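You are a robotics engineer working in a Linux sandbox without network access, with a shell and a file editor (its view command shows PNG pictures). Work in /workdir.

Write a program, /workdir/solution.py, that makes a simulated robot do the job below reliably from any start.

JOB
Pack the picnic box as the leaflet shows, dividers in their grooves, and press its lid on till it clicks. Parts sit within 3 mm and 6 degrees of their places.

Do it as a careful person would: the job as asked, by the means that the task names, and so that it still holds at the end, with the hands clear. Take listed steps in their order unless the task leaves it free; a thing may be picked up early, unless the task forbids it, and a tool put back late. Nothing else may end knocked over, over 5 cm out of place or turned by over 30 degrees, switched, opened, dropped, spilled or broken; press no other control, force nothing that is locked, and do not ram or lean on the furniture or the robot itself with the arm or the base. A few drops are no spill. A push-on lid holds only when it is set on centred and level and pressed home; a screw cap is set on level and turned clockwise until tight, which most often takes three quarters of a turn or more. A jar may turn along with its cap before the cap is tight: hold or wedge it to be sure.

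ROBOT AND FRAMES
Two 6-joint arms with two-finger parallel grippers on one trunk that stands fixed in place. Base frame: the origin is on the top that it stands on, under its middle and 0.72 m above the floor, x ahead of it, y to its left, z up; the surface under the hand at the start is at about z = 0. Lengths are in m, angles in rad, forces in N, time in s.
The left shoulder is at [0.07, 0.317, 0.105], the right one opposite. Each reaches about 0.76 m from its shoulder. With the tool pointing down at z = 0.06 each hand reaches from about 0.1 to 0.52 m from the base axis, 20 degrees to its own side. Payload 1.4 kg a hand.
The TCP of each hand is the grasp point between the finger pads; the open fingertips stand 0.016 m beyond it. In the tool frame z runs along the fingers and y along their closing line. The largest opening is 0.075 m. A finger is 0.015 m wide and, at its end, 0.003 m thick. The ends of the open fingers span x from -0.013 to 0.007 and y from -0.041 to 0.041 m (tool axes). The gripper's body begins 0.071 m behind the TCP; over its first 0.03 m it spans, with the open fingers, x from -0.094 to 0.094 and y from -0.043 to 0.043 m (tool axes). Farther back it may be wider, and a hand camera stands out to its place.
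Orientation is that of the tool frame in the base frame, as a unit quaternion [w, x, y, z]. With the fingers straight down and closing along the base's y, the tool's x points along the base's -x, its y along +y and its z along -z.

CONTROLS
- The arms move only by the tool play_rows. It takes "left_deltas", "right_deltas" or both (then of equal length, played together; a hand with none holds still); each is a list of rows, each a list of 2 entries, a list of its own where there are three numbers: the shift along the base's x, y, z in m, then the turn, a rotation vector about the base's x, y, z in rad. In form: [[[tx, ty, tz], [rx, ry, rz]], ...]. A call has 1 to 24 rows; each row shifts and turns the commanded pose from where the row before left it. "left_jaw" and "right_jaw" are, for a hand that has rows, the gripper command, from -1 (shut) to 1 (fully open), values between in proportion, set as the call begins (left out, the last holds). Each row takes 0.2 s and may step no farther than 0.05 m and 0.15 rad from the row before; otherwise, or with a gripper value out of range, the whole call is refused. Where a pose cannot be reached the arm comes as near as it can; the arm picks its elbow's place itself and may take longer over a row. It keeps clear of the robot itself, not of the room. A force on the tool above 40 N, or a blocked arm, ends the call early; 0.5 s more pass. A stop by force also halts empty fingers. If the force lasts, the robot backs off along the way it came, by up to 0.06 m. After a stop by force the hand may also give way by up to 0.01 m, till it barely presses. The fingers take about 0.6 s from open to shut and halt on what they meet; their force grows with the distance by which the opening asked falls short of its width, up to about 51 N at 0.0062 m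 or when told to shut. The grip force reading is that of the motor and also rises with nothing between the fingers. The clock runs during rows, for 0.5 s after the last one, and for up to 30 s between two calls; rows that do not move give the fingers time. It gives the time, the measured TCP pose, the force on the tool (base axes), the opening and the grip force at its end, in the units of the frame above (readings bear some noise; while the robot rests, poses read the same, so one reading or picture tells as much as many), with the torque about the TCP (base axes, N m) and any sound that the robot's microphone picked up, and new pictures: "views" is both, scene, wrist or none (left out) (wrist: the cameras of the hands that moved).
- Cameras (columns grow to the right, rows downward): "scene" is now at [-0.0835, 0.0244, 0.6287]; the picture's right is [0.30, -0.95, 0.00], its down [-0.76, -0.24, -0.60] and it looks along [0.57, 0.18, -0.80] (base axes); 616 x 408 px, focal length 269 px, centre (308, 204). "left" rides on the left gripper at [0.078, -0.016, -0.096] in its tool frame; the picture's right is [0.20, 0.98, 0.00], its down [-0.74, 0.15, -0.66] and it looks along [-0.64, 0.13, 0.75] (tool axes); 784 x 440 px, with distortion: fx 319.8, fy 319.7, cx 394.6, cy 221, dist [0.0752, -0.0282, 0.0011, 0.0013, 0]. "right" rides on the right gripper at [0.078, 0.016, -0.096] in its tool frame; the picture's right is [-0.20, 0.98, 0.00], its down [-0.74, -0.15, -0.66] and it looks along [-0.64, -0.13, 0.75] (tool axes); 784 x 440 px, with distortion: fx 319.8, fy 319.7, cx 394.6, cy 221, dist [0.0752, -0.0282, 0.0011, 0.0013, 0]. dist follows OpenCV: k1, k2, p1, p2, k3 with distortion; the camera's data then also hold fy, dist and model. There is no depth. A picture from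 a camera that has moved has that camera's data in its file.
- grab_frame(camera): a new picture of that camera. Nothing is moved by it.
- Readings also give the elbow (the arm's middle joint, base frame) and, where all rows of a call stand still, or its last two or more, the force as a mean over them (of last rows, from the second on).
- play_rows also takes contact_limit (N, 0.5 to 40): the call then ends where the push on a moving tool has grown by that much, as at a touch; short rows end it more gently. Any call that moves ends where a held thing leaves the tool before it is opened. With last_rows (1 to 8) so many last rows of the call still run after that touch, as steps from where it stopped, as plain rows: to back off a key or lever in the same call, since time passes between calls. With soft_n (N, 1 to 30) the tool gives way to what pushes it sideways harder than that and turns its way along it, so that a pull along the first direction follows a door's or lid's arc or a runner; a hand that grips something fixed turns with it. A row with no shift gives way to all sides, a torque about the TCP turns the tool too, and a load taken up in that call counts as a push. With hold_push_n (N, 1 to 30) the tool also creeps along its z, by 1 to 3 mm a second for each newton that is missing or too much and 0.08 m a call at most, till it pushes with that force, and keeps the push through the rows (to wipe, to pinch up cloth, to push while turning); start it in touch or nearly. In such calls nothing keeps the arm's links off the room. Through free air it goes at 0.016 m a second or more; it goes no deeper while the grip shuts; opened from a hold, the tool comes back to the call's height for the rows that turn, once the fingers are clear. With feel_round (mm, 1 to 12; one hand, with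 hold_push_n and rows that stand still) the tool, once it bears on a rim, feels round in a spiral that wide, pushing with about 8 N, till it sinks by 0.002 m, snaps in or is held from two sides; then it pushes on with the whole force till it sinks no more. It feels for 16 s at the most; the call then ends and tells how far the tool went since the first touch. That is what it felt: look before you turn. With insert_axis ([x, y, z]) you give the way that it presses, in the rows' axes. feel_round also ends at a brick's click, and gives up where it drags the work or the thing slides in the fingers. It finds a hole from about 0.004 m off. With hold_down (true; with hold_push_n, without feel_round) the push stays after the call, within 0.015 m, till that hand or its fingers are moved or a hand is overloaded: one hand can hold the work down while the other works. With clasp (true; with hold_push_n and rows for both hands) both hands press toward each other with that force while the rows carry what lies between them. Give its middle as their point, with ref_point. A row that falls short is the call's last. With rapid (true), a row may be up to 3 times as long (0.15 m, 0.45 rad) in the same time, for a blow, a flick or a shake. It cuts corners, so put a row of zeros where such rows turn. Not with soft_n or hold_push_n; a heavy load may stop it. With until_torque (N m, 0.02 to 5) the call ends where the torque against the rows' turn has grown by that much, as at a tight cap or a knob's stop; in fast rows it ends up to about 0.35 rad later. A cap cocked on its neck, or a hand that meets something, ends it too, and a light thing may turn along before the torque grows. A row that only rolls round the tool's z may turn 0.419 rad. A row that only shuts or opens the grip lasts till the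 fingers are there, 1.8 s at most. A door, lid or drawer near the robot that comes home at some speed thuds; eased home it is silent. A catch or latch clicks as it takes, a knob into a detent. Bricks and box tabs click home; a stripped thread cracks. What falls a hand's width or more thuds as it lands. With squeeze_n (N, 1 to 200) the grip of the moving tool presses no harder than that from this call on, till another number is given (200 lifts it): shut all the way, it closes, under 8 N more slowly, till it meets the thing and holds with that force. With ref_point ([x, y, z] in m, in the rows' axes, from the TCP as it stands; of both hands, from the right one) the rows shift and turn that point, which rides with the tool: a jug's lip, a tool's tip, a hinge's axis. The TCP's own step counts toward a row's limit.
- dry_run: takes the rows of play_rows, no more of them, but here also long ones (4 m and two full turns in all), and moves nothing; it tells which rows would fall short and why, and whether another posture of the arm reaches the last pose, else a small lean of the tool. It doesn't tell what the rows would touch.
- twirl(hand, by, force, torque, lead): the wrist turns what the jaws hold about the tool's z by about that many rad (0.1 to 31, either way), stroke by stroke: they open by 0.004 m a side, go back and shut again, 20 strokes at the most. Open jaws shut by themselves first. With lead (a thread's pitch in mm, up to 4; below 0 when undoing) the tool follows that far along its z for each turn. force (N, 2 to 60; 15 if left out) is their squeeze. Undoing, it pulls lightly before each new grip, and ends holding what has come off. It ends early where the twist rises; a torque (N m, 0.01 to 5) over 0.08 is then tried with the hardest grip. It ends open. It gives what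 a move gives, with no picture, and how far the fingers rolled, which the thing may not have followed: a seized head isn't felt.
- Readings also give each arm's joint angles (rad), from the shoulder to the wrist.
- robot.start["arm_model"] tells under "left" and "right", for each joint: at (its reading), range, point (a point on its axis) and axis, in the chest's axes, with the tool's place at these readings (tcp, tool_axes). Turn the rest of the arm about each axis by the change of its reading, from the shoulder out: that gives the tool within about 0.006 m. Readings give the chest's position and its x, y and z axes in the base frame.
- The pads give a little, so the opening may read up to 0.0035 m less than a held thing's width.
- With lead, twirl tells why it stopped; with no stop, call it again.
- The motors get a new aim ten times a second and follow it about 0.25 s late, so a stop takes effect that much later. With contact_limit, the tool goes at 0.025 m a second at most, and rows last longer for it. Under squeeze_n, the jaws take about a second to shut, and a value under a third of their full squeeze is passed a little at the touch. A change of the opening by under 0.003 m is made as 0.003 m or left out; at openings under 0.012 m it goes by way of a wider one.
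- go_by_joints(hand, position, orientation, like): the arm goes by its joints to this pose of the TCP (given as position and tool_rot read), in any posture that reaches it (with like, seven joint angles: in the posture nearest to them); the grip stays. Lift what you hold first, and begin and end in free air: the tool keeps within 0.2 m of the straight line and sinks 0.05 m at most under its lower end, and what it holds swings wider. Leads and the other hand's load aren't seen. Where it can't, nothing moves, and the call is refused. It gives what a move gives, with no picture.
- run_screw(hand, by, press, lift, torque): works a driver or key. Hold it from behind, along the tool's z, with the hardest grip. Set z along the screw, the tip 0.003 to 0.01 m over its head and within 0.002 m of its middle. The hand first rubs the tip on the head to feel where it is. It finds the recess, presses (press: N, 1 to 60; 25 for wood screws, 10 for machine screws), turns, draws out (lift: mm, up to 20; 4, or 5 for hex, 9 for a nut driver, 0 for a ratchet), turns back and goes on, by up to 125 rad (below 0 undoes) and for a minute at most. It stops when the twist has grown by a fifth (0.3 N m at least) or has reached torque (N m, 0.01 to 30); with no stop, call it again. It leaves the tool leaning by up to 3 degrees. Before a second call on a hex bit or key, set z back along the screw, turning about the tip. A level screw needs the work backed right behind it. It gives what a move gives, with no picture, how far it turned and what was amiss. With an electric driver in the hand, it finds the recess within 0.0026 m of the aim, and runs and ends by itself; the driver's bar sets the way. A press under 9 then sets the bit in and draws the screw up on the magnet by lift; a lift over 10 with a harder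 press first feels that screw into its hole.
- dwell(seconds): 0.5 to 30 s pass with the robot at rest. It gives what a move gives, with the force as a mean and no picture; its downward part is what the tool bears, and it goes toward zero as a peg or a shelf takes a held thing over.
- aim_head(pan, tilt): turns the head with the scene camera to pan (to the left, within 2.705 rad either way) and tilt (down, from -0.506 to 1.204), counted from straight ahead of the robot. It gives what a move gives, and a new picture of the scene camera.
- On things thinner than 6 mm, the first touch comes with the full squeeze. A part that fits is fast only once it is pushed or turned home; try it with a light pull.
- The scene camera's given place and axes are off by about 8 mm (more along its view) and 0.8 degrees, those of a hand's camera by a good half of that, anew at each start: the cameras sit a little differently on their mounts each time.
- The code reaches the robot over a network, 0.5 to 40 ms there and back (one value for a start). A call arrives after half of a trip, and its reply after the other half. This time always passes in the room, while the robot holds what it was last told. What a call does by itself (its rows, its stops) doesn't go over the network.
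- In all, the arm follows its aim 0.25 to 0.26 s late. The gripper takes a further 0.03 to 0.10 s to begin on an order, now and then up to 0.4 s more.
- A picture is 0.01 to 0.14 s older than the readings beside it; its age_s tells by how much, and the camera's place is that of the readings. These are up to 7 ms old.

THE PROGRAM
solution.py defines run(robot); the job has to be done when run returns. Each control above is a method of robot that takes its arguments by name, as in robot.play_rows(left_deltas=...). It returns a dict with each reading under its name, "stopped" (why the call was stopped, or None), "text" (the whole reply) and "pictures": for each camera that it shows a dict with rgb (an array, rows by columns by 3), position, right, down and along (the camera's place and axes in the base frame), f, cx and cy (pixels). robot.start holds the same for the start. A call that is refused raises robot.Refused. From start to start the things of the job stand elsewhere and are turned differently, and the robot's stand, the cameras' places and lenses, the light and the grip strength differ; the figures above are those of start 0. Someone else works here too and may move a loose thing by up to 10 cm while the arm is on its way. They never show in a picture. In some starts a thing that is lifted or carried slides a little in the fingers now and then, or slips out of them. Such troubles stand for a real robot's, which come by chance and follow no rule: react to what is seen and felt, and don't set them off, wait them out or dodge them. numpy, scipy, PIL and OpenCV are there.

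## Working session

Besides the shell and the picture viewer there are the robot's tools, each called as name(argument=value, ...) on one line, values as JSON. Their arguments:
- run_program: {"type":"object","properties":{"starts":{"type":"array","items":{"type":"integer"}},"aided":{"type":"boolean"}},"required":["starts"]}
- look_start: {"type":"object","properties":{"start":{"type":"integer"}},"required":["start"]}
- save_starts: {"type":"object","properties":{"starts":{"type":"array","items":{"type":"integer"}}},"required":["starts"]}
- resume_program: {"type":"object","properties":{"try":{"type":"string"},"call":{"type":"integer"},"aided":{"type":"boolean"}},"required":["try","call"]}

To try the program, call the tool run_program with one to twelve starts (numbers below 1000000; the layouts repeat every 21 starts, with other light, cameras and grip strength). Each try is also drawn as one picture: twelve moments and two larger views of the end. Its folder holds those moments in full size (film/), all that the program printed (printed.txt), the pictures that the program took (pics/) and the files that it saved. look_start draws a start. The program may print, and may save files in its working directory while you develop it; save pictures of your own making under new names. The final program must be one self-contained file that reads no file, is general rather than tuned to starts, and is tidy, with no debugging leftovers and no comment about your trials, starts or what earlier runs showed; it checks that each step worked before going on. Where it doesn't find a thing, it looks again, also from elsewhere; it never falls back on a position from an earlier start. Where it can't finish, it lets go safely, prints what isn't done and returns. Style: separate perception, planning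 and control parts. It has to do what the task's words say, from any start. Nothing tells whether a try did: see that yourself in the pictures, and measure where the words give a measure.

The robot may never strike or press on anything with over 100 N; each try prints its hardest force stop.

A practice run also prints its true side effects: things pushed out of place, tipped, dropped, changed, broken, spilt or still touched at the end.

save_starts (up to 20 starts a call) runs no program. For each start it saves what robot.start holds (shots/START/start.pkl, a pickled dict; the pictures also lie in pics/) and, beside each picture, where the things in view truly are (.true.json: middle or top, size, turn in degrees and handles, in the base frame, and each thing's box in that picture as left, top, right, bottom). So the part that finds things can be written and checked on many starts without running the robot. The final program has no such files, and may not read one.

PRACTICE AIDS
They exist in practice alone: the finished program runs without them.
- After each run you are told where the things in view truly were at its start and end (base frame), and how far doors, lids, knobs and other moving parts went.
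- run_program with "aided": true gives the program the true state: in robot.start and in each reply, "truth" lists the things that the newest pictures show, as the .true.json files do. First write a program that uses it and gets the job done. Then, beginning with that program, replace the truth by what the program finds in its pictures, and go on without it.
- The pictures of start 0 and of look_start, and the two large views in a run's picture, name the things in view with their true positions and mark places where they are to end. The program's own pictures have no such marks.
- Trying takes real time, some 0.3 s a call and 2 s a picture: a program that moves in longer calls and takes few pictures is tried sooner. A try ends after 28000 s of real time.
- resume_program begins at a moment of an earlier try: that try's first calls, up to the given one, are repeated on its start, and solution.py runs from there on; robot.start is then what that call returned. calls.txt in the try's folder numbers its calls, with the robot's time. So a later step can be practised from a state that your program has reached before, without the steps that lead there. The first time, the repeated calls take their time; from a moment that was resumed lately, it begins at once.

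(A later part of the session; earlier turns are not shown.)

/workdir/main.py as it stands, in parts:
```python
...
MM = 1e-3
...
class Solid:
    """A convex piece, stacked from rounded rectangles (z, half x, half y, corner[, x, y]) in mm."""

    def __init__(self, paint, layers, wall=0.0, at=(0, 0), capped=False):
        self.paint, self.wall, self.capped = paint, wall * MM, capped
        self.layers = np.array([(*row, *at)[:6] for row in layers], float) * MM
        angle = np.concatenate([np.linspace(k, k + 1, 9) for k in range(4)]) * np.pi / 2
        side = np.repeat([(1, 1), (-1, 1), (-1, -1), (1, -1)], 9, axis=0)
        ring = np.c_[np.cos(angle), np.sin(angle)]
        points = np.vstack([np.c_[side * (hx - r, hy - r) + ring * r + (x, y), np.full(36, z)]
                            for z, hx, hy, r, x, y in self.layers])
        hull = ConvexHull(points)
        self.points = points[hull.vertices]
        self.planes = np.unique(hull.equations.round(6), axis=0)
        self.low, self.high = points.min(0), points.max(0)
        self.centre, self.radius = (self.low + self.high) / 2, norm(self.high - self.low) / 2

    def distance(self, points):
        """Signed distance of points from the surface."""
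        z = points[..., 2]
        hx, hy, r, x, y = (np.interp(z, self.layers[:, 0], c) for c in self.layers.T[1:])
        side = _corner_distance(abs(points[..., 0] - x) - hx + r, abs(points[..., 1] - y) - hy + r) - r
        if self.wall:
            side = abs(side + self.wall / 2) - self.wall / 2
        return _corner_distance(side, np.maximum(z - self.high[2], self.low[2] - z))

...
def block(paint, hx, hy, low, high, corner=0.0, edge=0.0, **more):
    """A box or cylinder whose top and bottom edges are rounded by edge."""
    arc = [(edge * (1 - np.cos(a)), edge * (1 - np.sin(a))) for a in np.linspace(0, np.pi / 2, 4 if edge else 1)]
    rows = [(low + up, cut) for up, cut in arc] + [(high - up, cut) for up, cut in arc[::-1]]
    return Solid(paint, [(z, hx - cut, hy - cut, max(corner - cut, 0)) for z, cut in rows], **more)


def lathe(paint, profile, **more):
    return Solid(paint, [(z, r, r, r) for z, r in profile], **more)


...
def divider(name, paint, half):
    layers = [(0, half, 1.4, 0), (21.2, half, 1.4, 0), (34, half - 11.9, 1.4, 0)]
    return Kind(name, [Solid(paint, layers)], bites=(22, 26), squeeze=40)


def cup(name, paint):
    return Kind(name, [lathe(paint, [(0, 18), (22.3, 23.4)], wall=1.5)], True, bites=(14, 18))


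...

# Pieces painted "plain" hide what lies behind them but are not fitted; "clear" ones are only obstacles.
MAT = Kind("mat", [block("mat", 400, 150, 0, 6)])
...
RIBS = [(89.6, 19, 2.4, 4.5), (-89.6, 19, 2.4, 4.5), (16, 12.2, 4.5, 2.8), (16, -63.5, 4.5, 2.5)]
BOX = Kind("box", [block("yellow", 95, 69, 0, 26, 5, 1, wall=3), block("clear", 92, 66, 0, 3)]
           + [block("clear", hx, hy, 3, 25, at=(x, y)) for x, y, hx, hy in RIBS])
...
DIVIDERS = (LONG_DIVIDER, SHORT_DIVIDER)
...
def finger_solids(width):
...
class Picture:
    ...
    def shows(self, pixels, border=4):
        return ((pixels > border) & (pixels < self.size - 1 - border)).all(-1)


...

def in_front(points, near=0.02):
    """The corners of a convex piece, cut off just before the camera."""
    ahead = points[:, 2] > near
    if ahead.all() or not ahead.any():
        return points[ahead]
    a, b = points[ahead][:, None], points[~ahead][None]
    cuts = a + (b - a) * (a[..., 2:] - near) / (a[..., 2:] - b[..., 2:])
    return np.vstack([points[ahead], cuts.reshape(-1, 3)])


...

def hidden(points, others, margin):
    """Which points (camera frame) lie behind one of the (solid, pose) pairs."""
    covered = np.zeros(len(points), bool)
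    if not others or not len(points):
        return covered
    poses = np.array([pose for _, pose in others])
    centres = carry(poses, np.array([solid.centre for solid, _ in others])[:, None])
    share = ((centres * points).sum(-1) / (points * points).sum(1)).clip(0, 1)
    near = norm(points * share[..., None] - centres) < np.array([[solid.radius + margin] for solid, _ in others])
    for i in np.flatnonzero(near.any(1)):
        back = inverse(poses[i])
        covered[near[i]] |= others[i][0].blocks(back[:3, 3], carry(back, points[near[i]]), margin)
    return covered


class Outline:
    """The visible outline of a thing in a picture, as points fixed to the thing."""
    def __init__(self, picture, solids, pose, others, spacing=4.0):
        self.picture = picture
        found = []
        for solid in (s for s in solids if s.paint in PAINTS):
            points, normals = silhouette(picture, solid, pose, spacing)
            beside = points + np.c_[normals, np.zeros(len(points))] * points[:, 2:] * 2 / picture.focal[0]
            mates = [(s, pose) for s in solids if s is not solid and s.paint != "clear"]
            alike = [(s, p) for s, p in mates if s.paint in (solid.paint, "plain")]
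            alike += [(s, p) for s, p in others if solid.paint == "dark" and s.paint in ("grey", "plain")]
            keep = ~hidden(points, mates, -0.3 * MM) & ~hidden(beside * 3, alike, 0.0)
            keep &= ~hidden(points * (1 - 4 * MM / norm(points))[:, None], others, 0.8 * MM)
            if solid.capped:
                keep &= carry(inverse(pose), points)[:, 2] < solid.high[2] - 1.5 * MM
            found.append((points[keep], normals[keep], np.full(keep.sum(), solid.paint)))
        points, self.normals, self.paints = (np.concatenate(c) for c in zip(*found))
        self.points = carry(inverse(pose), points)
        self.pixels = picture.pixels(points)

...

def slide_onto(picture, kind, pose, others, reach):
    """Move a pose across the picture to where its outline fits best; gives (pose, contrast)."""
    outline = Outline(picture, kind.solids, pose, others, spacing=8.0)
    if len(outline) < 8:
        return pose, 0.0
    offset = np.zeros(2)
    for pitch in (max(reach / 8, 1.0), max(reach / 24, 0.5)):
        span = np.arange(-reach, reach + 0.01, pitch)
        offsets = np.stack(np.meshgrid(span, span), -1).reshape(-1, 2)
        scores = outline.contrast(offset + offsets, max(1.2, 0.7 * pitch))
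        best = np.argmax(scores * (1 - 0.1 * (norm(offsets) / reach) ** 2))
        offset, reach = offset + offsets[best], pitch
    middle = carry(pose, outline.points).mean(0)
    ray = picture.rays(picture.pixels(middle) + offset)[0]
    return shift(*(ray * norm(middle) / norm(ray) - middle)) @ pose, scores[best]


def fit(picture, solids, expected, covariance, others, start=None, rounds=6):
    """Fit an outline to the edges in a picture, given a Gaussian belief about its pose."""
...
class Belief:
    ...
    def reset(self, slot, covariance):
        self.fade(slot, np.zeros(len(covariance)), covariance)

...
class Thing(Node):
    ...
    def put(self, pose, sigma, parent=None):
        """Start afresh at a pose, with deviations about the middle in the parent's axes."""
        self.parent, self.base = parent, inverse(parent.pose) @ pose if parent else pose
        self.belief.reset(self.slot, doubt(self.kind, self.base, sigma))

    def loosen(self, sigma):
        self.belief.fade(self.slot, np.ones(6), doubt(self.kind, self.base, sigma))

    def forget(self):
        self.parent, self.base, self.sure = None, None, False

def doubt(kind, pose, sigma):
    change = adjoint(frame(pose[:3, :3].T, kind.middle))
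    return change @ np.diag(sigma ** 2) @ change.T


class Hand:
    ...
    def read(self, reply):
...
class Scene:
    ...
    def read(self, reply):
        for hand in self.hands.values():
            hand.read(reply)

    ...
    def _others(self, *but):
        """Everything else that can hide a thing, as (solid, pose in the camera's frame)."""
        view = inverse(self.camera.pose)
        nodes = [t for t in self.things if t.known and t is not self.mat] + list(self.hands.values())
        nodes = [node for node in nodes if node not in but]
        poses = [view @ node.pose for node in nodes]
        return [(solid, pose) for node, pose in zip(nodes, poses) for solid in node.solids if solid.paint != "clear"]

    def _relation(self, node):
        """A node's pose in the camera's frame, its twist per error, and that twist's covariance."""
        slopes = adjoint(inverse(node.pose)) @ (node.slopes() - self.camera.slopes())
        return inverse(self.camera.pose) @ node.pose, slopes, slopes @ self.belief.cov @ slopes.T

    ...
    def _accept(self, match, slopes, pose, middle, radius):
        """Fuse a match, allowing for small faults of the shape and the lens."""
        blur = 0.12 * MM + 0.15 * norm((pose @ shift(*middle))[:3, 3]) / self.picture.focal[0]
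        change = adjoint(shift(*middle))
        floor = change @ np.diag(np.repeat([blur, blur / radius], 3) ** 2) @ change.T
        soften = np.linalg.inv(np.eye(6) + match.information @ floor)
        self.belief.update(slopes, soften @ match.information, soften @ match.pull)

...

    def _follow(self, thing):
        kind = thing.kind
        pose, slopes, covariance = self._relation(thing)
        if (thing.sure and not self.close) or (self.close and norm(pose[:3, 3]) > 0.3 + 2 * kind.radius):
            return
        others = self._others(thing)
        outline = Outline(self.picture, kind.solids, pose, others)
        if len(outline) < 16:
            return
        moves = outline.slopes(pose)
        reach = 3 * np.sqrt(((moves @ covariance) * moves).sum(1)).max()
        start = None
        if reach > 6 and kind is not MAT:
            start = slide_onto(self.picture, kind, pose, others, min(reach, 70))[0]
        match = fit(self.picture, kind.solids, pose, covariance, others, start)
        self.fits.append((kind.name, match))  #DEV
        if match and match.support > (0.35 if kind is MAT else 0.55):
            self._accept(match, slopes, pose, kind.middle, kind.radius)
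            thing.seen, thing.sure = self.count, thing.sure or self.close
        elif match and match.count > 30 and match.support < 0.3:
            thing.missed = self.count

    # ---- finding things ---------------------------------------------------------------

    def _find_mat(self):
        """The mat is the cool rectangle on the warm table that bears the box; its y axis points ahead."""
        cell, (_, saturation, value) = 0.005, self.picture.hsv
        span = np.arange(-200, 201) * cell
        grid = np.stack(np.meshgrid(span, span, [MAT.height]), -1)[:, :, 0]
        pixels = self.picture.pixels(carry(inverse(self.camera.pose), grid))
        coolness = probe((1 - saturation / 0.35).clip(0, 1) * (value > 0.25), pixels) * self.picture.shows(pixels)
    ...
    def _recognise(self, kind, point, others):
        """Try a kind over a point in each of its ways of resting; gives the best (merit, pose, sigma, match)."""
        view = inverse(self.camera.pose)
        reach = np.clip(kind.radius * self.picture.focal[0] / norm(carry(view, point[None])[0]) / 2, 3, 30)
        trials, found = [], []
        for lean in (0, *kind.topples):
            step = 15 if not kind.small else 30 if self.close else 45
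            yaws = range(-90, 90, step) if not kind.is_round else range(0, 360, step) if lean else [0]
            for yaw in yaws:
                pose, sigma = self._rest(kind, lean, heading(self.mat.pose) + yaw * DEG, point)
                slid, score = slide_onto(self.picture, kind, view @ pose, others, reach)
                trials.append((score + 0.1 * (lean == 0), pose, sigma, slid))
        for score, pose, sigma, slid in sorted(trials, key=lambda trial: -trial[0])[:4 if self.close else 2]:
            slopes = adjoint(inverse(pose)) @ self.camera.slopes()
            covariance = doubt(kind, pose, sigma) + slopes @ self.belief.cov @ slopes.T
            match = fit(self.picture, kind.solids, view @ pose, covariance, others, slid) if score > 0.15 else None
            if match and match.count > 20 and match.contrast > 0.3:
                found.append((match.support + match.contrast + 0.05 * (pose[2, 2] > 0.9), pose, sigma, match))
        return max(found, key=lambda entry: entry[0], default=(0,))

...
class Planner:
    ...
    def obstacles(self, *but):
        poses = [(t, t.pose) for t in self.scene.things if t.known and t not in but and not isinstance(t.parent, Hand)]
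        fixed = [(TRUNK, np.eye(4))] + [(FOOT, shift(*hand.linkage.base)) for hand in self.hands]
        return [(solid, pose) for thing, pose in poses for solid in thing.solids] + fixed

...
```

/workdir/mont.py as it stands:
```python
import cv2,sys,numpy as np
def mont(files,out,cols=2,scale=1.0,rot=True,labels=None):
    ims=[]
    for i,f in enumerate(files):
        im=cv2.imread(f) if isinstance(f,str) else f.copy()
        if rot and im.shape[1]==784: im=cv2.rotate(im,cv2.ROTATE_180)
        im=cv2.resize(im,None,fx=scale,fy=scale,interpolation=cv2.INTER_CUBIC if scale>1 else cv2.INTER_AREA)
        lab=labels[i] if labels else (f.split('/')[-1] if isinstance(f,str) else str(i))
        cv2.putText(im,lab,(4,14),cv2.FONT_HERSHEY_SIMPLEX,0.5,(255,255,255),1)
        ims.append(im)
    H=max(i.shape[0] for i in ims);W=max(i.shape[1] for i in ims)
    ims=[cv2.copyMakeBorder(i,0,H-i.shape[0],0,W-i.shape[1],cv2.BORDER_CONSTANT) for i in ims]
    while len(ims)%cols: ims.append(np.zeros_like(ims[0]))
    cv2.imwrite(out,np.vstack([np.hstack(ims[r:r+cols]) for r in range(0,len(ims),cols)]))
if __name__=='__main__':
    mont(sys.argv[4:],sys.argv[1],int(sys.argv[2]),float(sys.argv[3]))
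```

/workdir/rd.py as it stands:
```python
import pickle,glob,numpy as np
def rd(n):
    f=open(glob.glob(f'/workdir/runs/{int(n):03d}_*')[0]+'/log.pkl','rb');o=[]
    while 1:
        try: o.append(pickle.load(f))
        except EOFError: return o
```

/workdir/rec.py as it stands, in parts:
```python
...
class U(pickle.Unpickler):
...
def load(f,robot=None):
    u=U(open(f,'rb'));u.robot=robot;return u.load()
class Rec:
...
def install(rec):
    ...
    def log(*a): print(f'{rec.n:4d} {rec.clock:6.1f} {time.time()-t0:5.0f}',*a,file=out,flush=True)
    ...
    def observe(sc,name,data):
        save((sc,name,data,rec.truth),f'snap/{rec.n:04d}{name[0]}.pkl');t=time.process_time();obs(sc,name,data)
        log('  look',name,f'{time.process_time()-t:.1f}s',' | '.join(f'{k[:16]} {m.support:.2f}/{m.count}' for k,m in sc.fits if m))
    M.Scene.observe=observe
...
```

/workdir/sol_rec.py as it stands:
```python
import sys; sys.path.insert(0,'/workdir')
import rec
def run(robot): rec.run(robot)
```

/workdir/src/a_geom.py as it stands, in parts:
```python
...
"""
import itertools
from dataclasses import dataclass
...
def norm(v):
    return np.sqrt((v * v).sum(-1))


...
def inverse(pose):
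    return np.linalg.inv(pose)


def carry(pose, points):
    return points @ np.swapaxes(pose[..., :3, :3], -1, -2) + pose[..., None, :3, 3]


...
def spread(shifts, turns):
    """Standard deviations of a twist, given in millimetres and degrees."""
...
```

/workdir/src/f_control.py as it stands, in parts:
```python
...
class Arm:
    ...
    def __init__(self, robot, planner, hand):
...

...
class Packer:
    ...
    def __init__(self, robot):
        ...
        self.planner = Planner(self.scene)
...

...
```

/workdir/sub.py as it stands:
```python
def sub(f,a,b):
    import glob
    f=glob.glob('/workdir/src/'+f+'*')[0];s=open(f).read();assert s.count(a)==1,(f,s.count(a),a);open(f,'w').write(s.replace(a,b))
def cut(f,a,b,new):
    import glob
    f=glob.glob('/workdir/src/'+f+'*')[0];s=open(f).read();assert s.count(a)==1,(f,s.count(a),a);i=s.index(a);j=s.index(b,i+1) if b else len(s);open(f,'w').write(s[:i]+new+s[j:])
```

```bash
cd /workdir; cp sol_rec.py solution.py; grep -n "shut\|DONE\|pick\|STOP\|room" runs/008*/dev.txt | tail -22 | cut -c1-170; python3 - <<'EOF'
from rd import rd
for n,name,kw,r in rd(8):
    if n>90 and 'left_grip_width' in r and (r['left_grip_width']<.04 or 'left_jaw' in kw): print(f"{n}:{r['left_grip_width']*1e3:.1f}/{r['left_gripper_force']}/{r['left_wrist_force'][2]}",end=' ')
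    if 'left_jaw' in kw and n>90: print()
EOF
tail -22 runs/008*/dev.txt | cut -c1-220; python3 zm.py 8 2.4 165 150 93:385:290 99:385:290 117:385:290 122:385:290 132:385:290 139:385:290 
```

```text
89:  81  127.4   332 DONE short divider True [   -1.4     2.8     1.2   -11.4    94.5 -3132.7]
91:  81  127.4   332 pick roll left (np.float64(1.1668853080354573), np.float64(0.009114524381680549)) [475.3 590.   15.9] True
106:  96  146.7   365  shut 30.4 35.8 3.2 [ 1.9 -0.  -1.9  0.4 -3.8 -0.7]
107:  97  147.6   367 bring room 1.5086003770180532
131: 122  174.2   442 DONE roll True [  -0.9    1.7    1.6  -56.3   34.9 -696.5]
133: 122  174.2   442 pick roll left (np.float64(1.711403853960317), np.float64(0.008341529278918474)) [552.8 554.7  20.9] True
147: 136  189.5   472  shut 30.0 35.8 5.1 [ 1.3  1.2 -1.9  2.  -6.5  3.3]
148: 137  190.4   474 bring room 1.1998443107060477
166: 156  208.8   537 DONE roll False [ -0.5   0.3   0.7   6.4  -4.1 177.4]
168: 156  208.8   537 pick roll left (np.float64(0.9177661359190923), np.float64(0.01)) [493.1 457.1  21.1] True
179: 167  221.1   564  shut 30.4 35.8 5.7 [-0.3 -1.  -1.4 -0.7 -1.4  5.6]
180: 168  222.1   566 bring room 4.908933920102433
204: 193  246.5   640 DONE roll True [    0.3     0.2     1.5    -3.      7.4 -1750. ]
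206: 193  246.5   640 pick roll left (np.float64(3.4524381763197227), np.float64(0.007926413830838345)) [566.4 699.1  14.7] False
215: 202  258.8   663  shut 30.4 35.8 5.6 [  3.9   0.1  -0.5  -1.6 -13.4  13. ]
216: 203  259.8   665 bring room 8.815563743221613
235: 223  276.3   708 DONE roll True [-220.2 -324.8   -9.5   -2.1    2.5 -684.6]
236: 223  276.3   708 pick roll left (np.float64(0.7948966181852679), np.float64(0.01)) [301.9 540.1  15.3] True
247: 234  288.6   731  shut 30.0 35.8 5.1 [-0.7 -1.  -0.7 -6.  -0.5  1.5]
248: 235  289.6   734 bring room 4.72197082257307
278: 266  319.9   832 DONE roll False [   -0.4     0.5     0.7    -2.8     2.  -2271.5]
280: 266  319.9   832 pick blue cup left (np.float64(0.06499602097918908), np.float64(0.006319692644257082)) [362.7 410.2  15.9] True
96:30.4/3.2/-0.1 
97:30.4/3.3/-0.9 98:30.8/3.8/0.0 100:30.8/3.4/1.0 101:30.8/3.6/-1.3 102:30.8/3.1/-1.3 103:30.8/3.5/-0.1 105:30.4/3.0/1.3 106:30.4/3.3/-0.6 107:30.4/3.3/0.4 108:30.4/3.9/-1.4 109:30.4/3.5/-1.0 111:30.4/3.1/-0.8 112:30.4/2.5/-1.4 113:30.4/3.8/-1.2 114:30.4/3.5/-0.6 115:30.4/3.9/0.4 116:30.8/3.6/0.8 118:30.4/3.5/-0.2 119:30.8/3.9/2.1 120:35.5/0.0/0.6 
121:35.9/0.0/-0.9 123:51.9/0.0/-1.1 
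125:51.9/0.1/1.3 
136:30.0/5.1/-0.5 
137:29.6/4.1/-1.2 138:29.6/4.1/0.2 140:29.6/5.0/-1.7 141:29.6/5.1/-0.1 143:29.6/4.8/0.4 144:29.6/4.1/0.4 146:29.6/4.0/3.6 147:29.6/4.2/2.5 148:29.6/4.2/4.3 149:29.6/4.1/3.6 150:29.6/4.0/2.2 151:29.6/4.3/0.1 153:29.6/4.2/1.6 154:34.7/0.7/0.5 
155:35.1/1.7/-1.0 157:52.3/0.1/-0.1 
159:52.3/0.0/1.2 
167:30.4/5.7/-0.4 
168:30.0/3.3/0.5 169:30.0/3.8/-0.9 171:30.0/3.4/0.3 173:30.0/3.9/-0.4 174:30.0/3.5/0.1 175:30.0/3.6/-1.1 176:30.0/3.2/0.4 177:30.0/3.4/0.3 178:30.0/3.8/0.1 180:30.0/4.3/2.1 181:30.0/3.8/3.2 182:30.0/4.2/1.9 183:30.0/3.8/0.1 184:30.0/3.5/0.3 185:30.0/3.5/0.3 187:30.0/3.7/-0.4 188:30.0/3.7/-0.6 189:30.0/3.8/1.2 190:30.0/3.8/0.2 191:41.3/0.1/-0.1 
194:52.3/0.0/-0.2 
196:52.3/0.1/1.2 
202:30.4/5.6/3.0 
203:30.0/3.8/-0.8 204:30.0/3.6/-0.6 206:30.0/4.0/0.4 208:30.0/4.0/-0.1 209:30.0/4.0/-0.8 210:30.0/4.2/-1.5 211:30.0/3.9/-0.9 213:30.0/4.1/0.3 214:30.0/4.2/0.6 215:30.0/3.4/-0.1 217:30.0/4.2/0.4 218:30.0/3.8/0.0 219:30.0/4.1/-1.0 220:30.0/3.6/-0.3 221:42.1/0.1/0.0 
224:52.3/0.0/-0.7 
226:52.3/0.0/0.5 
234:30.0/5.1/-0.7 
235:30.0/3.9/-1.2 236:30.0/3.7/0.1 238:30.0/3.9/0.5 239:30.0/4.0/0.4 241:30.0/3.6/0.2 242:30.0/3.7/0.4 243:30.0/3.6/0.5 244:30.0/4.1/0.3 245:30.0/4.5/-1.9 247:30.0/3.7/-1.2 248:30.0/3.7/-1.0 249:30.0/3.5/-0.7 250:30.0/3.7/-1.0 251:30.0/3.0/3.4 252:30.0/3.5/2.0 253:30.0/3.5/2.6 254:26.5/10.4/3.7 255:23.8/5.4/0.4 256:24.2/7.8/0.4 258:24.2/7.6/1.1 259:24.2/8.5/0.0 260:24.2/8.2/0.3 261:24.2/7.8/1.1 262:24.2/7.8/-0.6 263:24.2/8.3/-1.0 264:34.3/0.2/0.1 
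265:34.3/0.1/-1.9 267:60.5/0.0/-1.1 
 249  304.1   786    slide [ 0.9 -0.6  0.   1.  -6.  -0.4] [-0.8  0.2 -0.7]
 250  305.0   788    slide [-0.  -0.6 -0.   1.8  0.5 -2.2] [ 0.4 -1.2 -1. ]
 251  305.9   791    slide [-4.1  3.3 -2.5 11.9 22.4  2.1] [-0.6  0.8  3.4]
 252  306.8   794    slide [-4.   2.1 -2.1  8.6 18.1 -0.8] [ 1.5 -0.4  2. ]
 253  307.8   797    slide [-3.7  1.9 -1.3  6.1 14.3  0.7] [ 0.8 -1.1  2.6]
 254  309.2   801    slide [-1.6  0.1  1.4  6.   3.6  0.6] [ 1.5 -1.5  3.7]
 255  310.6   805    slide [  2.5  -0.6   1.4  -5.8 -12.2   4. ] [ 1.3 -1.8  0.4]
 256  311.6   809    slide [  2.7  -1.4   1.1  -4.3 -14.7  -1.9] [ 2.2 -0.7  0.4]
 257  311.6   810   look left 0.5s fingers 0.73/135 | mat 0.98/108 | box 0.55/167 | short divider 0.67/145 | roll 0.87/30 | roll 0.24/21 | roll 0.15/33 | roll 0.41/39 | lid 0.80/235
 258  313.0   815    slide [ 2.9 -1.   0.7 -1.4 -8.6  0.4] [ 2.7 -1.9  1.1]
 259  313.9   818    slide [  3.2  -1.6  -0.1  -5.8 -14.7   1.4] [-1.6  0.6  0. ]
 260  314.9   820    slide [  2.1  -1.9  -0.2  -8.6 -10.2  -3.3] [ 1.  -0.6  0.3]
 261  315.8   822    slide [ 1.  -0.9  1.3 -4.5 -2.  -2.3] [0.4 0.3 1.1]
 262  316.7   824    slide [-0.7 -0.3 -0.2 -2.4  4.2 -1.8] [-0.2  0.5 -0.6]
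 263  317.6   826    slide [-0.6  0.1 -0.1 -1.5  2.2  2.6] [-0.6  0.6 -1. ]
 266  319.9   832   look left 0.7s fingers 0.95/156 | mat 0.88/155 | box 0.52/144 | short divider 0.64/133 | roll 0.84/50 | roll 0.57/47 | roll 0.69/68 | roll 0.27/85 | lid 0.81/266
 266  319.9   832 DONE roll False [   -0.4     0.5     0.7    -2.8     2.  -2271.5]
 266  319.9   832 ===  blue cup
 266  319.9   832 pick blue cup left (np.float64(0.06499602097918908), np.float64(0.006319692644257082)) [362.7 410.2  15.9] True
 267  323.5   836    travel [-0.1 -1.5 -0.2 -6.7 -1.1  2.4]
 268  323.5   838   look left 0.3s fingers 0.96/146 | mat 0.85/87 | box 0.73/22 | blue cup 0.32/73 | lid 0.96/149
 268  323.5   838 end
93 fingers 0.94/148/-0.0 | mat 0.93/54/-0.1 | roll 0.97/103/0.2 | roll 0.96/98/-0.0 | roll 1.00/48/0.1 | lid 0.96/134/0.2
99 fingers 0.90/119/-0.1 | mat 0.77/107/0.1 | box 0.93/136/-0.1 | roll 0.59/76/-0.0 | lid 0.29/239/-0.4 | lid found 1.45 0.81/256/0.2 | long divider found 1.05 0.54/95/0.0 | roll found 1.83 1.00/79/0.0
117 fingers 0.72/103/-0.0 | mat 0.08/75/-0.0 | box 0.94/140/-0.0 | short divider 0.84/153/0.0 | roll 0.38/34/-0.0 | roll 0.65/79/0.0 | lid 0.69/224/0.2
122 fingers 0.90/155/-0.0 | mat 1.00/101/0.1 | box 0.94/128/-0.0 | roll 0.69/80/0.0 | roll 0.99/80/0.0 | lid 0.80/247/0.2
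132 fingers 0.93/148/0.1 | mat 0.86/70/0.1 | roll 1.00/102/0.0 | roll 0.32/25/-0.0 | roll 0.89/80/-0.0 | lid 0.82/334/0.1
139 fingers 0.89/117/-0.1 | mat 0.84/121/0.0 | box 0.90/131/-0.0 | short divider 0.82/80/-0.0 | roll 0.24/55/-0.1 | roll 0.61/74/0.2 | lid 0.82/133/0.1 | roll found 1.67 0.90/60/0.0 | blue cup found 1.88 1.00/46/-0.0
```

View /workdir/v/a.png

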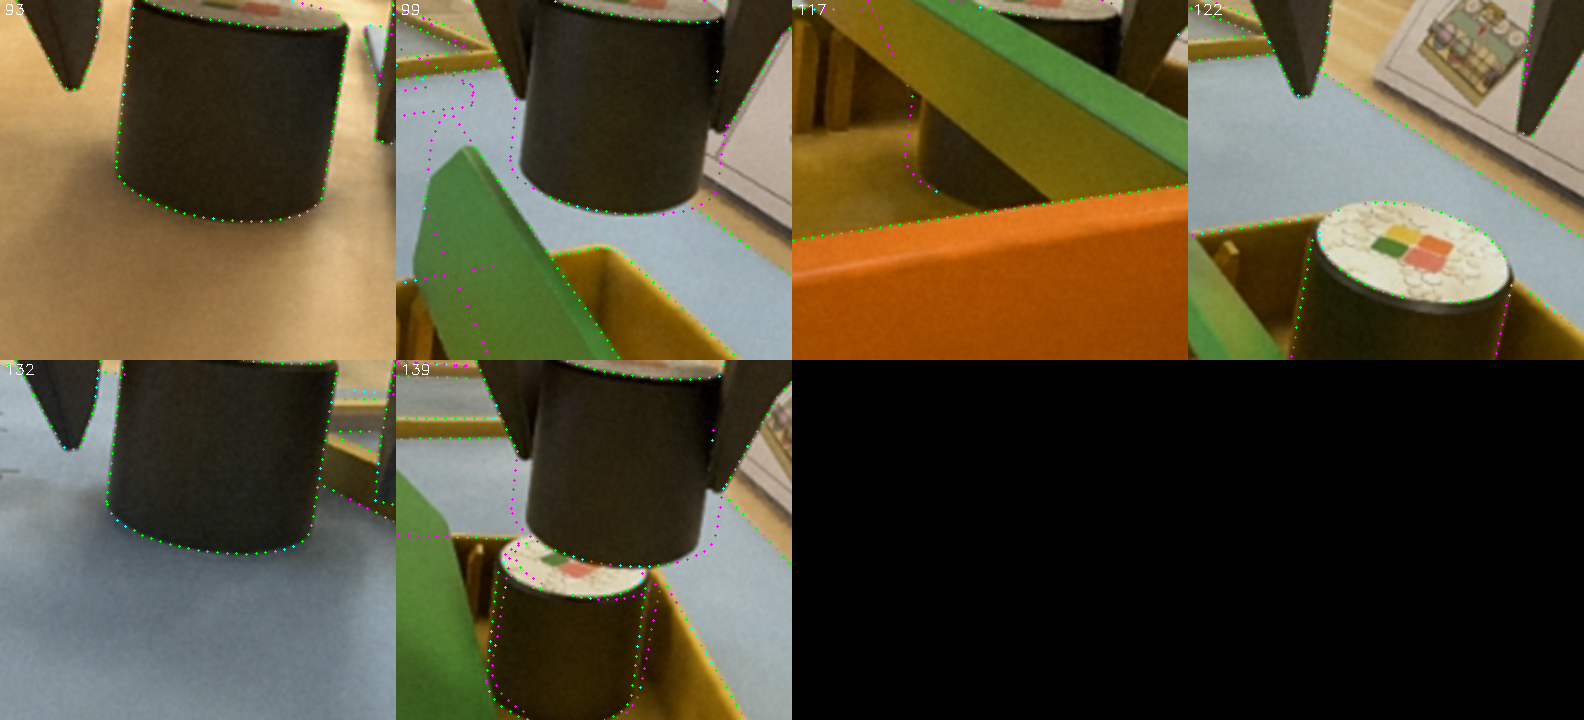

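```bash
cd /workdir; ls runs/008*/film | tr '\n' ' '; python3 zm.py 8 3 260 200 268:385:300; python3 - <<'EOF'
import cv2,numpy as np
a=cv2.imread('/workdir/runs/008_start7/film.png')[740:840,270:380];a=cv2.resize(a,None,fx=6,fy=6,interpolation=cv2.INTER_CUBIC)
b=cv2.imread('/workdir/v/a.png');cv2.imwrite('/workdir/v/a.png',np.hstack([a,b]))
from rd import rd
for n,name,kw,r in rd(8):
    t=[x for x in r.get('truth',[]) if 'lid' in x['name']]
    if t and 80<n<125: print(n,t[0]['centre'],end=' ')
EOF
```

```text
00_0s.png 01_21s.png 02_43s.png 03_70s.png 04_90s.png 05_111s.png 06_136s.png 07_165s.png 08_194s.png 09_240s.png 10_282s.png 11_324s.png 268 fingers 0.96/146/0.1 | mat 0.85/87/0.0 | box 0.73/22/0.1 | blue cup 0.32/73/-0.0 | lid 0.96/149/0.2
81 [0.684, 0.481, 0.031] 82 [0.684, 0.481, 0.031] 83 [0.684, 0.481, 0.031] 84 [0.684, 0.481, 0.031] 85 [0.684, 0.481, 0.031] 86 [0.684, 0.481, 0.031] 87 [0.684, 0.481, 0.031] 88 [0.684, 0.481, 0.031] 89 [0.684, 0.481, 0.031] 90 [0.684, 0.481, 0.031] 91 [0.684, 0.481, 0.031] 92 [0.684, 0.481, 0.031] 93 [0.684, 0.481, 0.031] 94 [0.684, 0.481, 0.031] 95 [0.684, 0.481, 0.031] 96 [0.684, 0.481, 0.031] 97 [0.684, 0.481, 0.031] 98 [0.684, 0.481, 0.031] 99 [0.684, 0.481, 0.031] 100 [0.684, 0.481, 0.031] 101 [0.684, 0.481, 0.031] 102 [0.684, 0.481, 0.031] 103 [0.684, 0.481, 0.031] 104 [0.684, 0.481, 0.031] 105 [0.684, 0.481, 0.031] 106 [0.684, 0.481, 0.031] 107 [0.684, 0.481, 0.031] 108 [0.684, 0.481, 0.031] 109 [0.684, 0.481, 0.031] 110 [0.684, 0.481, 0.031] 111 [0.684, 0.481, 0.031] 112 [0.684, 0.481, 0.031] 113 [0.684, 0.481, 0.031] 114 [0.684, 0.481, 0.031] 115 [0.684, 0.481, 0.031] 116 [0.684, 0.481, 0.031] 117 [0.684, 0.481, 0.031] 118 [0.684, 0.481, 0.031] 119 [0.684, 0.481, 0.031] 120 [0.684, 0.481, 0.031] 121 [0.684, 0.481,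 0.031] 122 [0.684, 0.481, 0.031] 123 [0.656, 0.471, 0.031] 124 [0.656, 0.471, 0.031] 
```

View /workdir/v/a.png

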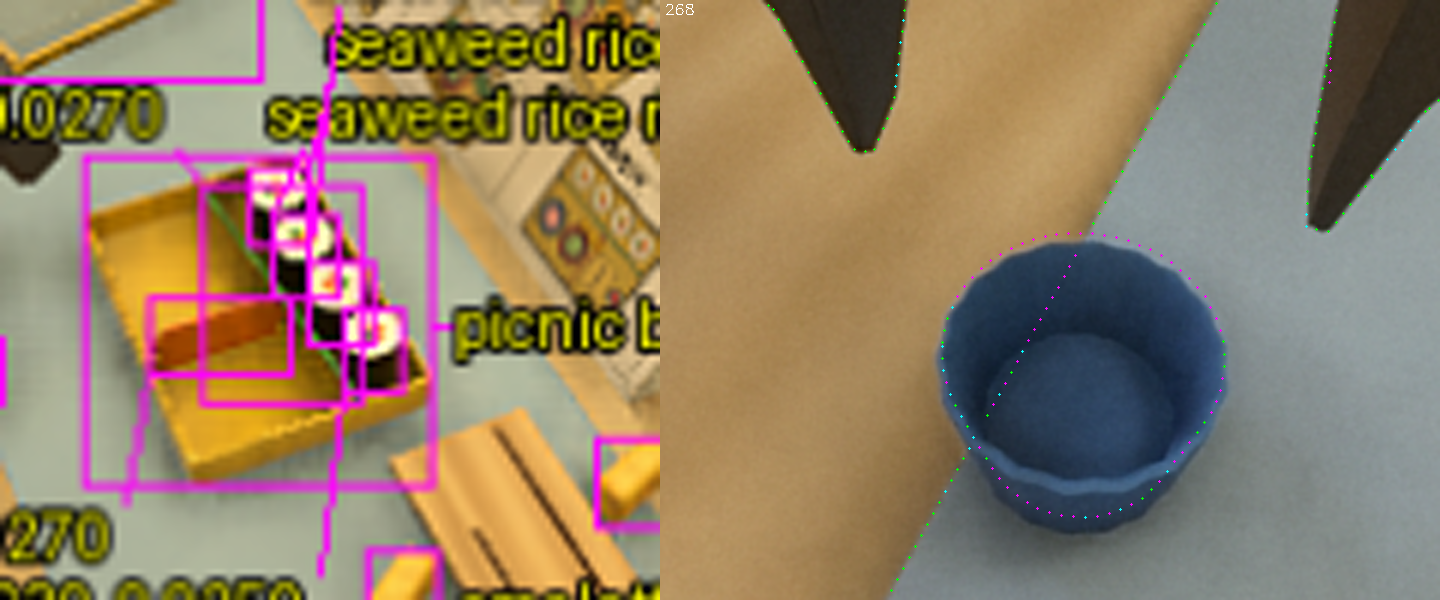

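```bash
cd /workdir
cat > /tmp/e.py <<'EOF'
from sub import *
cut('b','    def __init__(self, paint, layers','    def distance(self',
'''    def __init__(self, paint, layers, wall=0.0, at=(0, 0), capped=False, gloss=0.0):
        self.paint, self.wall, self.capped, self.gloss = paint, wall * MM, capped, gloss
        self.layers = np.array([(*row, *at)[:6] for row in layers], float) * MM
        angle = np.concatenate([np.linspace(k, k + 1, 9) for k in range(4)]) * np.pi / 2
        side = np.repeat([(1, 1), (-1, 1), (-1, -1), (1, -1)], 9, axis=0)
        ring = np.c_[np.cos(angle), np.sin(angle)]
        points = np.vstack([np.c_[side * (hx - r, hy - r) + ring * r + (x, y), np.full(36, z)]
                            for z, hx, hy, r, x, y in self.layers])
        hull = ConvexHull(points)
        self.points = points[hull.vertices]
        self.planes = np.unique(hull.equations.round(6), axis=0)
        self.low, self.high = points.min(0), points.max(0)
        self.centre, self.radius = (self.low + self.high) / 2, norm(self.high - self.low) / 2
        face, corner = np.nonzero(hull.neighbors > np.arange(len(hull.neighbors))[:, None])
        edges = points[hull.simplices[face[:, None], (corner[:, None] + (1, 2)) % 3]]
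        sides = hull.equations[np.c_[face, hull.neighbors[face, corner]], :3]
        twist = (np.cross(sides[:, 0], sides[:, 1]) * (edges[:, 1] - edges[:, 0])).sum(1)
        sides[twist < 0] = sides[twist < 0, ::-1]
        self.edges, self.sides = edges[abs(twist) > 1e-8], sides[abs(twist) > 1e-8]
        z, hx, hy, r = layers[-1][:4]
        inset = wall - 1.5 * (layers[-1][1] < layers[-2][1]) if wall else 0
        self.mouth = Solid(paint, [(z - k, hx - inset, hy - inset, r - inset) for k in (0.5, 0.4)]) if wall else None

    def squashed(self, axis, factor):
        """A copy for the eye, scaled along an axis through the origin."""
        scale, other = np.eye(3) + (factor - 1) * np.outer(axis, axis), copy.copy(self)
        other.points, other.edges = self.points @ scale, self.edges @ scale
        other.sides = self.sides @ np.linalg.inv(scale)
        other.planes = np.c_[self.planes[:, :3] @ np.linalg.inv(scale), self.planes[:, 3]]
        other.mouth = self.mouth and self.mouth.squashed(axis, factor)
        return other

''')
sub('b','''    """A convex piece, stacked from rounded rectangles (z, half x, half y, corner[, x, y]) in mm."""''',
'''    """A convex piece, stacked from rounded rectangles (z, half x, half y, corner[, x, y]) in mm.

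    With a wall it is hollow and open at the top. Its faces mirror their background, and so show no
    outline, when they are seen at a sine below its gloss.
    """''')
sub('b',"inset = wall - 1.5 * (layers[-1][1] < layers[-2][1]) if wall else 0","inset = wall - max(self.high[0] / MM - hx, 0)")
sub('a','import itertools','import copy\nimport itertools')
sub('b','[Solid(paint, layers)], bites=(22, 26)','[Solid(paint, layers, gloss=0.4)], bites=(22, 26)')
sub('b','[lathe(paint, [(0, 18), (22.3, 23.4)], wall=1.5)]','[lathe(paint, [(0, 18), (22.3, 23.4)], wall=1.5), lathe("floor", [(0.5, 16), (1.5, 16)])]')
sub('b','block("yellow", 95, 69, 0, 26, 5, 1, wall=3), block("clear", 92, 66, 0, 3)]','block("yellow", 95, 69, 0, 26, 5, 1, wall=3), block("floor", 91, 65, 1, 3)]')
sub('b','# Pieces painted "plain" hide what lies behind them but are not fitted; "clear" ones are only obstacles.','# Pieces painted "plain" or "floor" hide what lies behind them but are not fitted; "clear" ones are only obstacles.')
cut('c','def in_front(','def hidden(',
'''def silhouette(picture, solid, pose, spacing, near=0.02):
    """Points on a piece's outline (camera frame) and their outward normals in the picture."""
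    sight = solid.edges.mean(1) + pose[:3, 3] @ pose[:3, :3]
    gloss = solid.gloss * (norm(pose[:3, 3]) < 0.35)
    seen = (solid.sides @ sight[:, :, None])[..., 0] < -gloss * norm(sight)[:, None]
    ends = carry(pose, solid.edges[seen[:, 0] != seen[:, 1]])
    flipped = seen[seen[:, 0] != seen[:, 1], 1]
    ends[flipped] = ends[flipped, ::-1]
    ends = ends[ends[..., 2].max(1) > near]
    if not len(ends):
        return np.zeros((0, 3)), np.zeros((0, 2))
    way = ends[:, ::-1] - ends
    ends = ends + way * ((near - ends[..., 2:]).clip(0) / way[..., 2:].clip(1e-9))
    flat = ends[..., :2] / ends[..., 2:]
    length = norm(flat[:, 1] - flat[:, 0]) * picture.focal[0]
    spacing = np.clip(length.sum() / 40, 1, spacing)
    order = np.argsort(np.arctan2(*(flat.mean(1) - flat.mean((0, 1))).T))
    marks = np.r_[0, np.cumsum(np.maximum(length[order] / spacing, 4 * (gloss > 0)))]
    along = np.arange(0.5, marks[-1])
    i = np.searchsorted(marks, along, "right") - 1
    a, b = ends[order[i], 0], ends[order[i], 1]
    t = ((along - marks[i]) / (marks[i + 1] - marks[i]))[:, None]
    t = t / b[:, 2:] / ((1 - t) / a[:, 2:] + t / b[:, 2:])
    points = a + (b - a) * t
    pixels = picture.pixels(points)
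    tangent = picture.pixels(points + (b - a) * 1e-3) - pixels
    normals = tangent[:, ::-1] * (-1, 1) / norm(tangent)[:, None].clip(1e-12)
    keep = picture.shows(pixels)
    return points[keep], normals[keep]


def walled_outline(picture, solid, pose, spacing):
    """The outline of a hollow piece: a wall that is seen from outside shows the inner edge of its rim."""
    def facing(points):
        local = carry(inverse(pose), points)
        excess = abs(local[:, :2]) - (solid.high[:2] - solid.high[:2].min())
        out = np.sign(local[:, :2]) * (excess / solid.high[:2].min()).clip(0) ** (1 if solid.layers[0, 3] > 0.01 else 9)
        return -((out / norm(out)[:, None]) @ pose[:3, :2].T * points).sum(1) / norm(points), local[:, 2]

    points, normals = silhouette(picture, solid, pose, spacing)
    if norm(pose[:3, 3]) > 0.35:
        return points, normals
    sine, height = facing(points)
    keep = (height > 3 * MM) | (sine > 0.45)
    rim, inward = silhouette(picture, solid.mouth, pose, spacing)
    sharp = facing(rim)[0] > 0
    return np.vstack([points[keep], rim[sharp]]), np.vstack([normals[keep], -inward[sharp]])


''')
sub('c','''            points, normals = silhouette(picture, solid, pose, spacing)
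            beside''','''            points, normals = (walled_outline if solid.wall else silhouette)(picture, solid, pose, spacing)
            beside''')
cut('d','    def _follow(self, thing):','    # ---- finding things',
'''    def _track(self, thing, others, slack=np.zeros(6)):
        """Fit a thing near where it is believed to be, allowing it to have strayed by a slack."""
        pose, _, covariance = self._relation(thing)
        covariance = covariance + doubt(thing.kind, thing.base, slack)
        outline = Outline(self.picture, thing.solids, pose, others)
        if len(outline) < 16:
            return None
        moves = outline.slopes(pose)
        reach = 3 * np.sqrt(((moves @ covariance) * moves).sum(1)).max()
        start = None
        if reach > 6 and thing.kind is not MAT:
            start = slide_onto(self.picture, thing.solids, pose, others, min(reach, 70))[0]
        return fit(self.picture, thing.solids, pose, covariance, others, start)

    def _follow(self, thing):
        kind = thing.kind
        distance = norm(thing.middle - self.camera.pose[:3, 3])
        if (thing.sure and not self.close) or (self.close and distance > 0.26 + 2 * kind.radius):
            return
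        others = self._others(thing)
        match = self._track(thing, others)
        if match and match.support < 0.75 and match.count > 24 and self.close and kind is not MAT:
            slack = spread(3, 6) if kind.small or kind in DIVIDERS else spread(np.array([3, 3, 0.3]), np.array([0.3, 0.3, 2]))
            wider = self._track(thing, others, slack)
            if wider and wider.support > max(0.65, match.support + 0.2) and wider.count > 0.7 * match.count:
                thing.loosen(slack)
                match = wider
                self.fits.append(("WIDE", None))  #DEV
        self.fits.append((kind.name, match))  #DEV
        if match and match.support > (0.35 if kind is MAT else 0.55):
            thing.loosen(spread(0.08, 0.2) * kind.small)
            pose, slopes, _ = self._relation(thing)
            self._accept(match, slopes, pose, kind.middle, kind.radius)
            thing.seen, thing.sure = self.count, thing.sure or self.close
        elif match and match.count > 30 and match.support < 0.3:
            thing.missed = self.count

''')
sub('c','def slide_onto(picture, kind, pose','def slide_onto(picture, solids, pose')
sub('c','outline = Outline(picture, kind.solids, pose, others, spacing=8.0)','outline = Outline(picture, solids, pose, others, spacing=8.0)')
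sub('d','slide_onto(self.picture, kind, view @ pose','slide_onto(self.picture, kind.solids, view @ pose')
sub('d','''        self.belief.reset(self.slot, doubt(self.kind, self.base, sigma))
''','''        self.belief.reset(self.slot, doubt(self.kind, self.base, sigma))
        self.solids = self.kind.solids

    def squash(self, factor):
        """Note that the fingers which hold it press it thinner by a factor."""
        self.solids = [solid.squashed(self.local[1, :3], factor) for solid in self.kind.solids]
''')
sub('d','''        self.focus''','') if 0 else 0
EOF
python3 /tmp/e.py; python3 build.py
cat > /tmp/fixsnap.py <<'EOF'
EOF
python3 - <<'EOF'
import re
s=open('/workdir/rec.py').read()
s=s.replace("u=U(open(f,'rb'));u.robot=robot;return u.load()","""u=U(open(f,'rb'));u.robot=robot;o=u.load()
    sc=o[0] if isinstance(o,tuple) else o.scene
    for h in sc.hands.values(): h.solids=M.finger_solids(h.width)
    for t in sc.things:
        t.solids=t.kind.solids
        if isinstance(t.parent,M.Hand) and t.kind.small: t.squash(min(1,(t.parent.width+.0005)/(2*t.kind.solids[0].high[1])))
    return o""").replace("""f'{k[:16]} {m.support:.2f}/{m.count}' for k,m in sc.fits if m)""","""f'{k[:16]} {m.support:.2f}/{m.count}' if m else k for k,m in sc.fits if m or k=='WIDE')""")
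open('/workdir/rec.py','w').write(s)
EOF
time python3 snap.py 8 21 34 63 99 139 268
```

```text
21 mat 0.96/155/0.0 | box 0.92/195/0.1 | long divider 0.92/73/0.1 | pink cake 0.95/40/0.0
34 mat 1.00/134/0.2 | box 0.94/229/0.0 | long divider 0.92/71/0.1 | pink cake 0.86/44/-0.0
63 mat 1.00/19/-0.0 | box 0.62/260/-0.0 | short divider 0.78/58/0.2 | omelette 1.00/28/-0.0
99 fingers 0.88/125/-0.1 | mat 0.75/106/0.1 | box 0.93/137/-0.1 | roll 0.96/74/-0.1 | lid 0.28/242/-0.4 | lid found 1.27 0.70/259/0.1 | long divider found 1.15 0.67/100/-0.0 | roll found 1.83 0.99/79/0.0
139 fingers 0.89/127/-0.2 | mat 0.85/121/0.0 | box 0.89/132/0.0 | short divider 0.84/81/-0.0 | roll 0.79/58/-0.0 | roll 0.92/72/0.1 | lid 0.82/135/0.1 | blue cup found 1.59 0.97/63/0.0
268 fingers 0.97/147/0.1 | mat 0.85/87/0.0 | box 0.62/24/0.1 | blue cup 0.82/85/0.1 | lid 0.97/148/0.2
real	0m10.484s
user	0m11.633s
sys	0m0.120s
```

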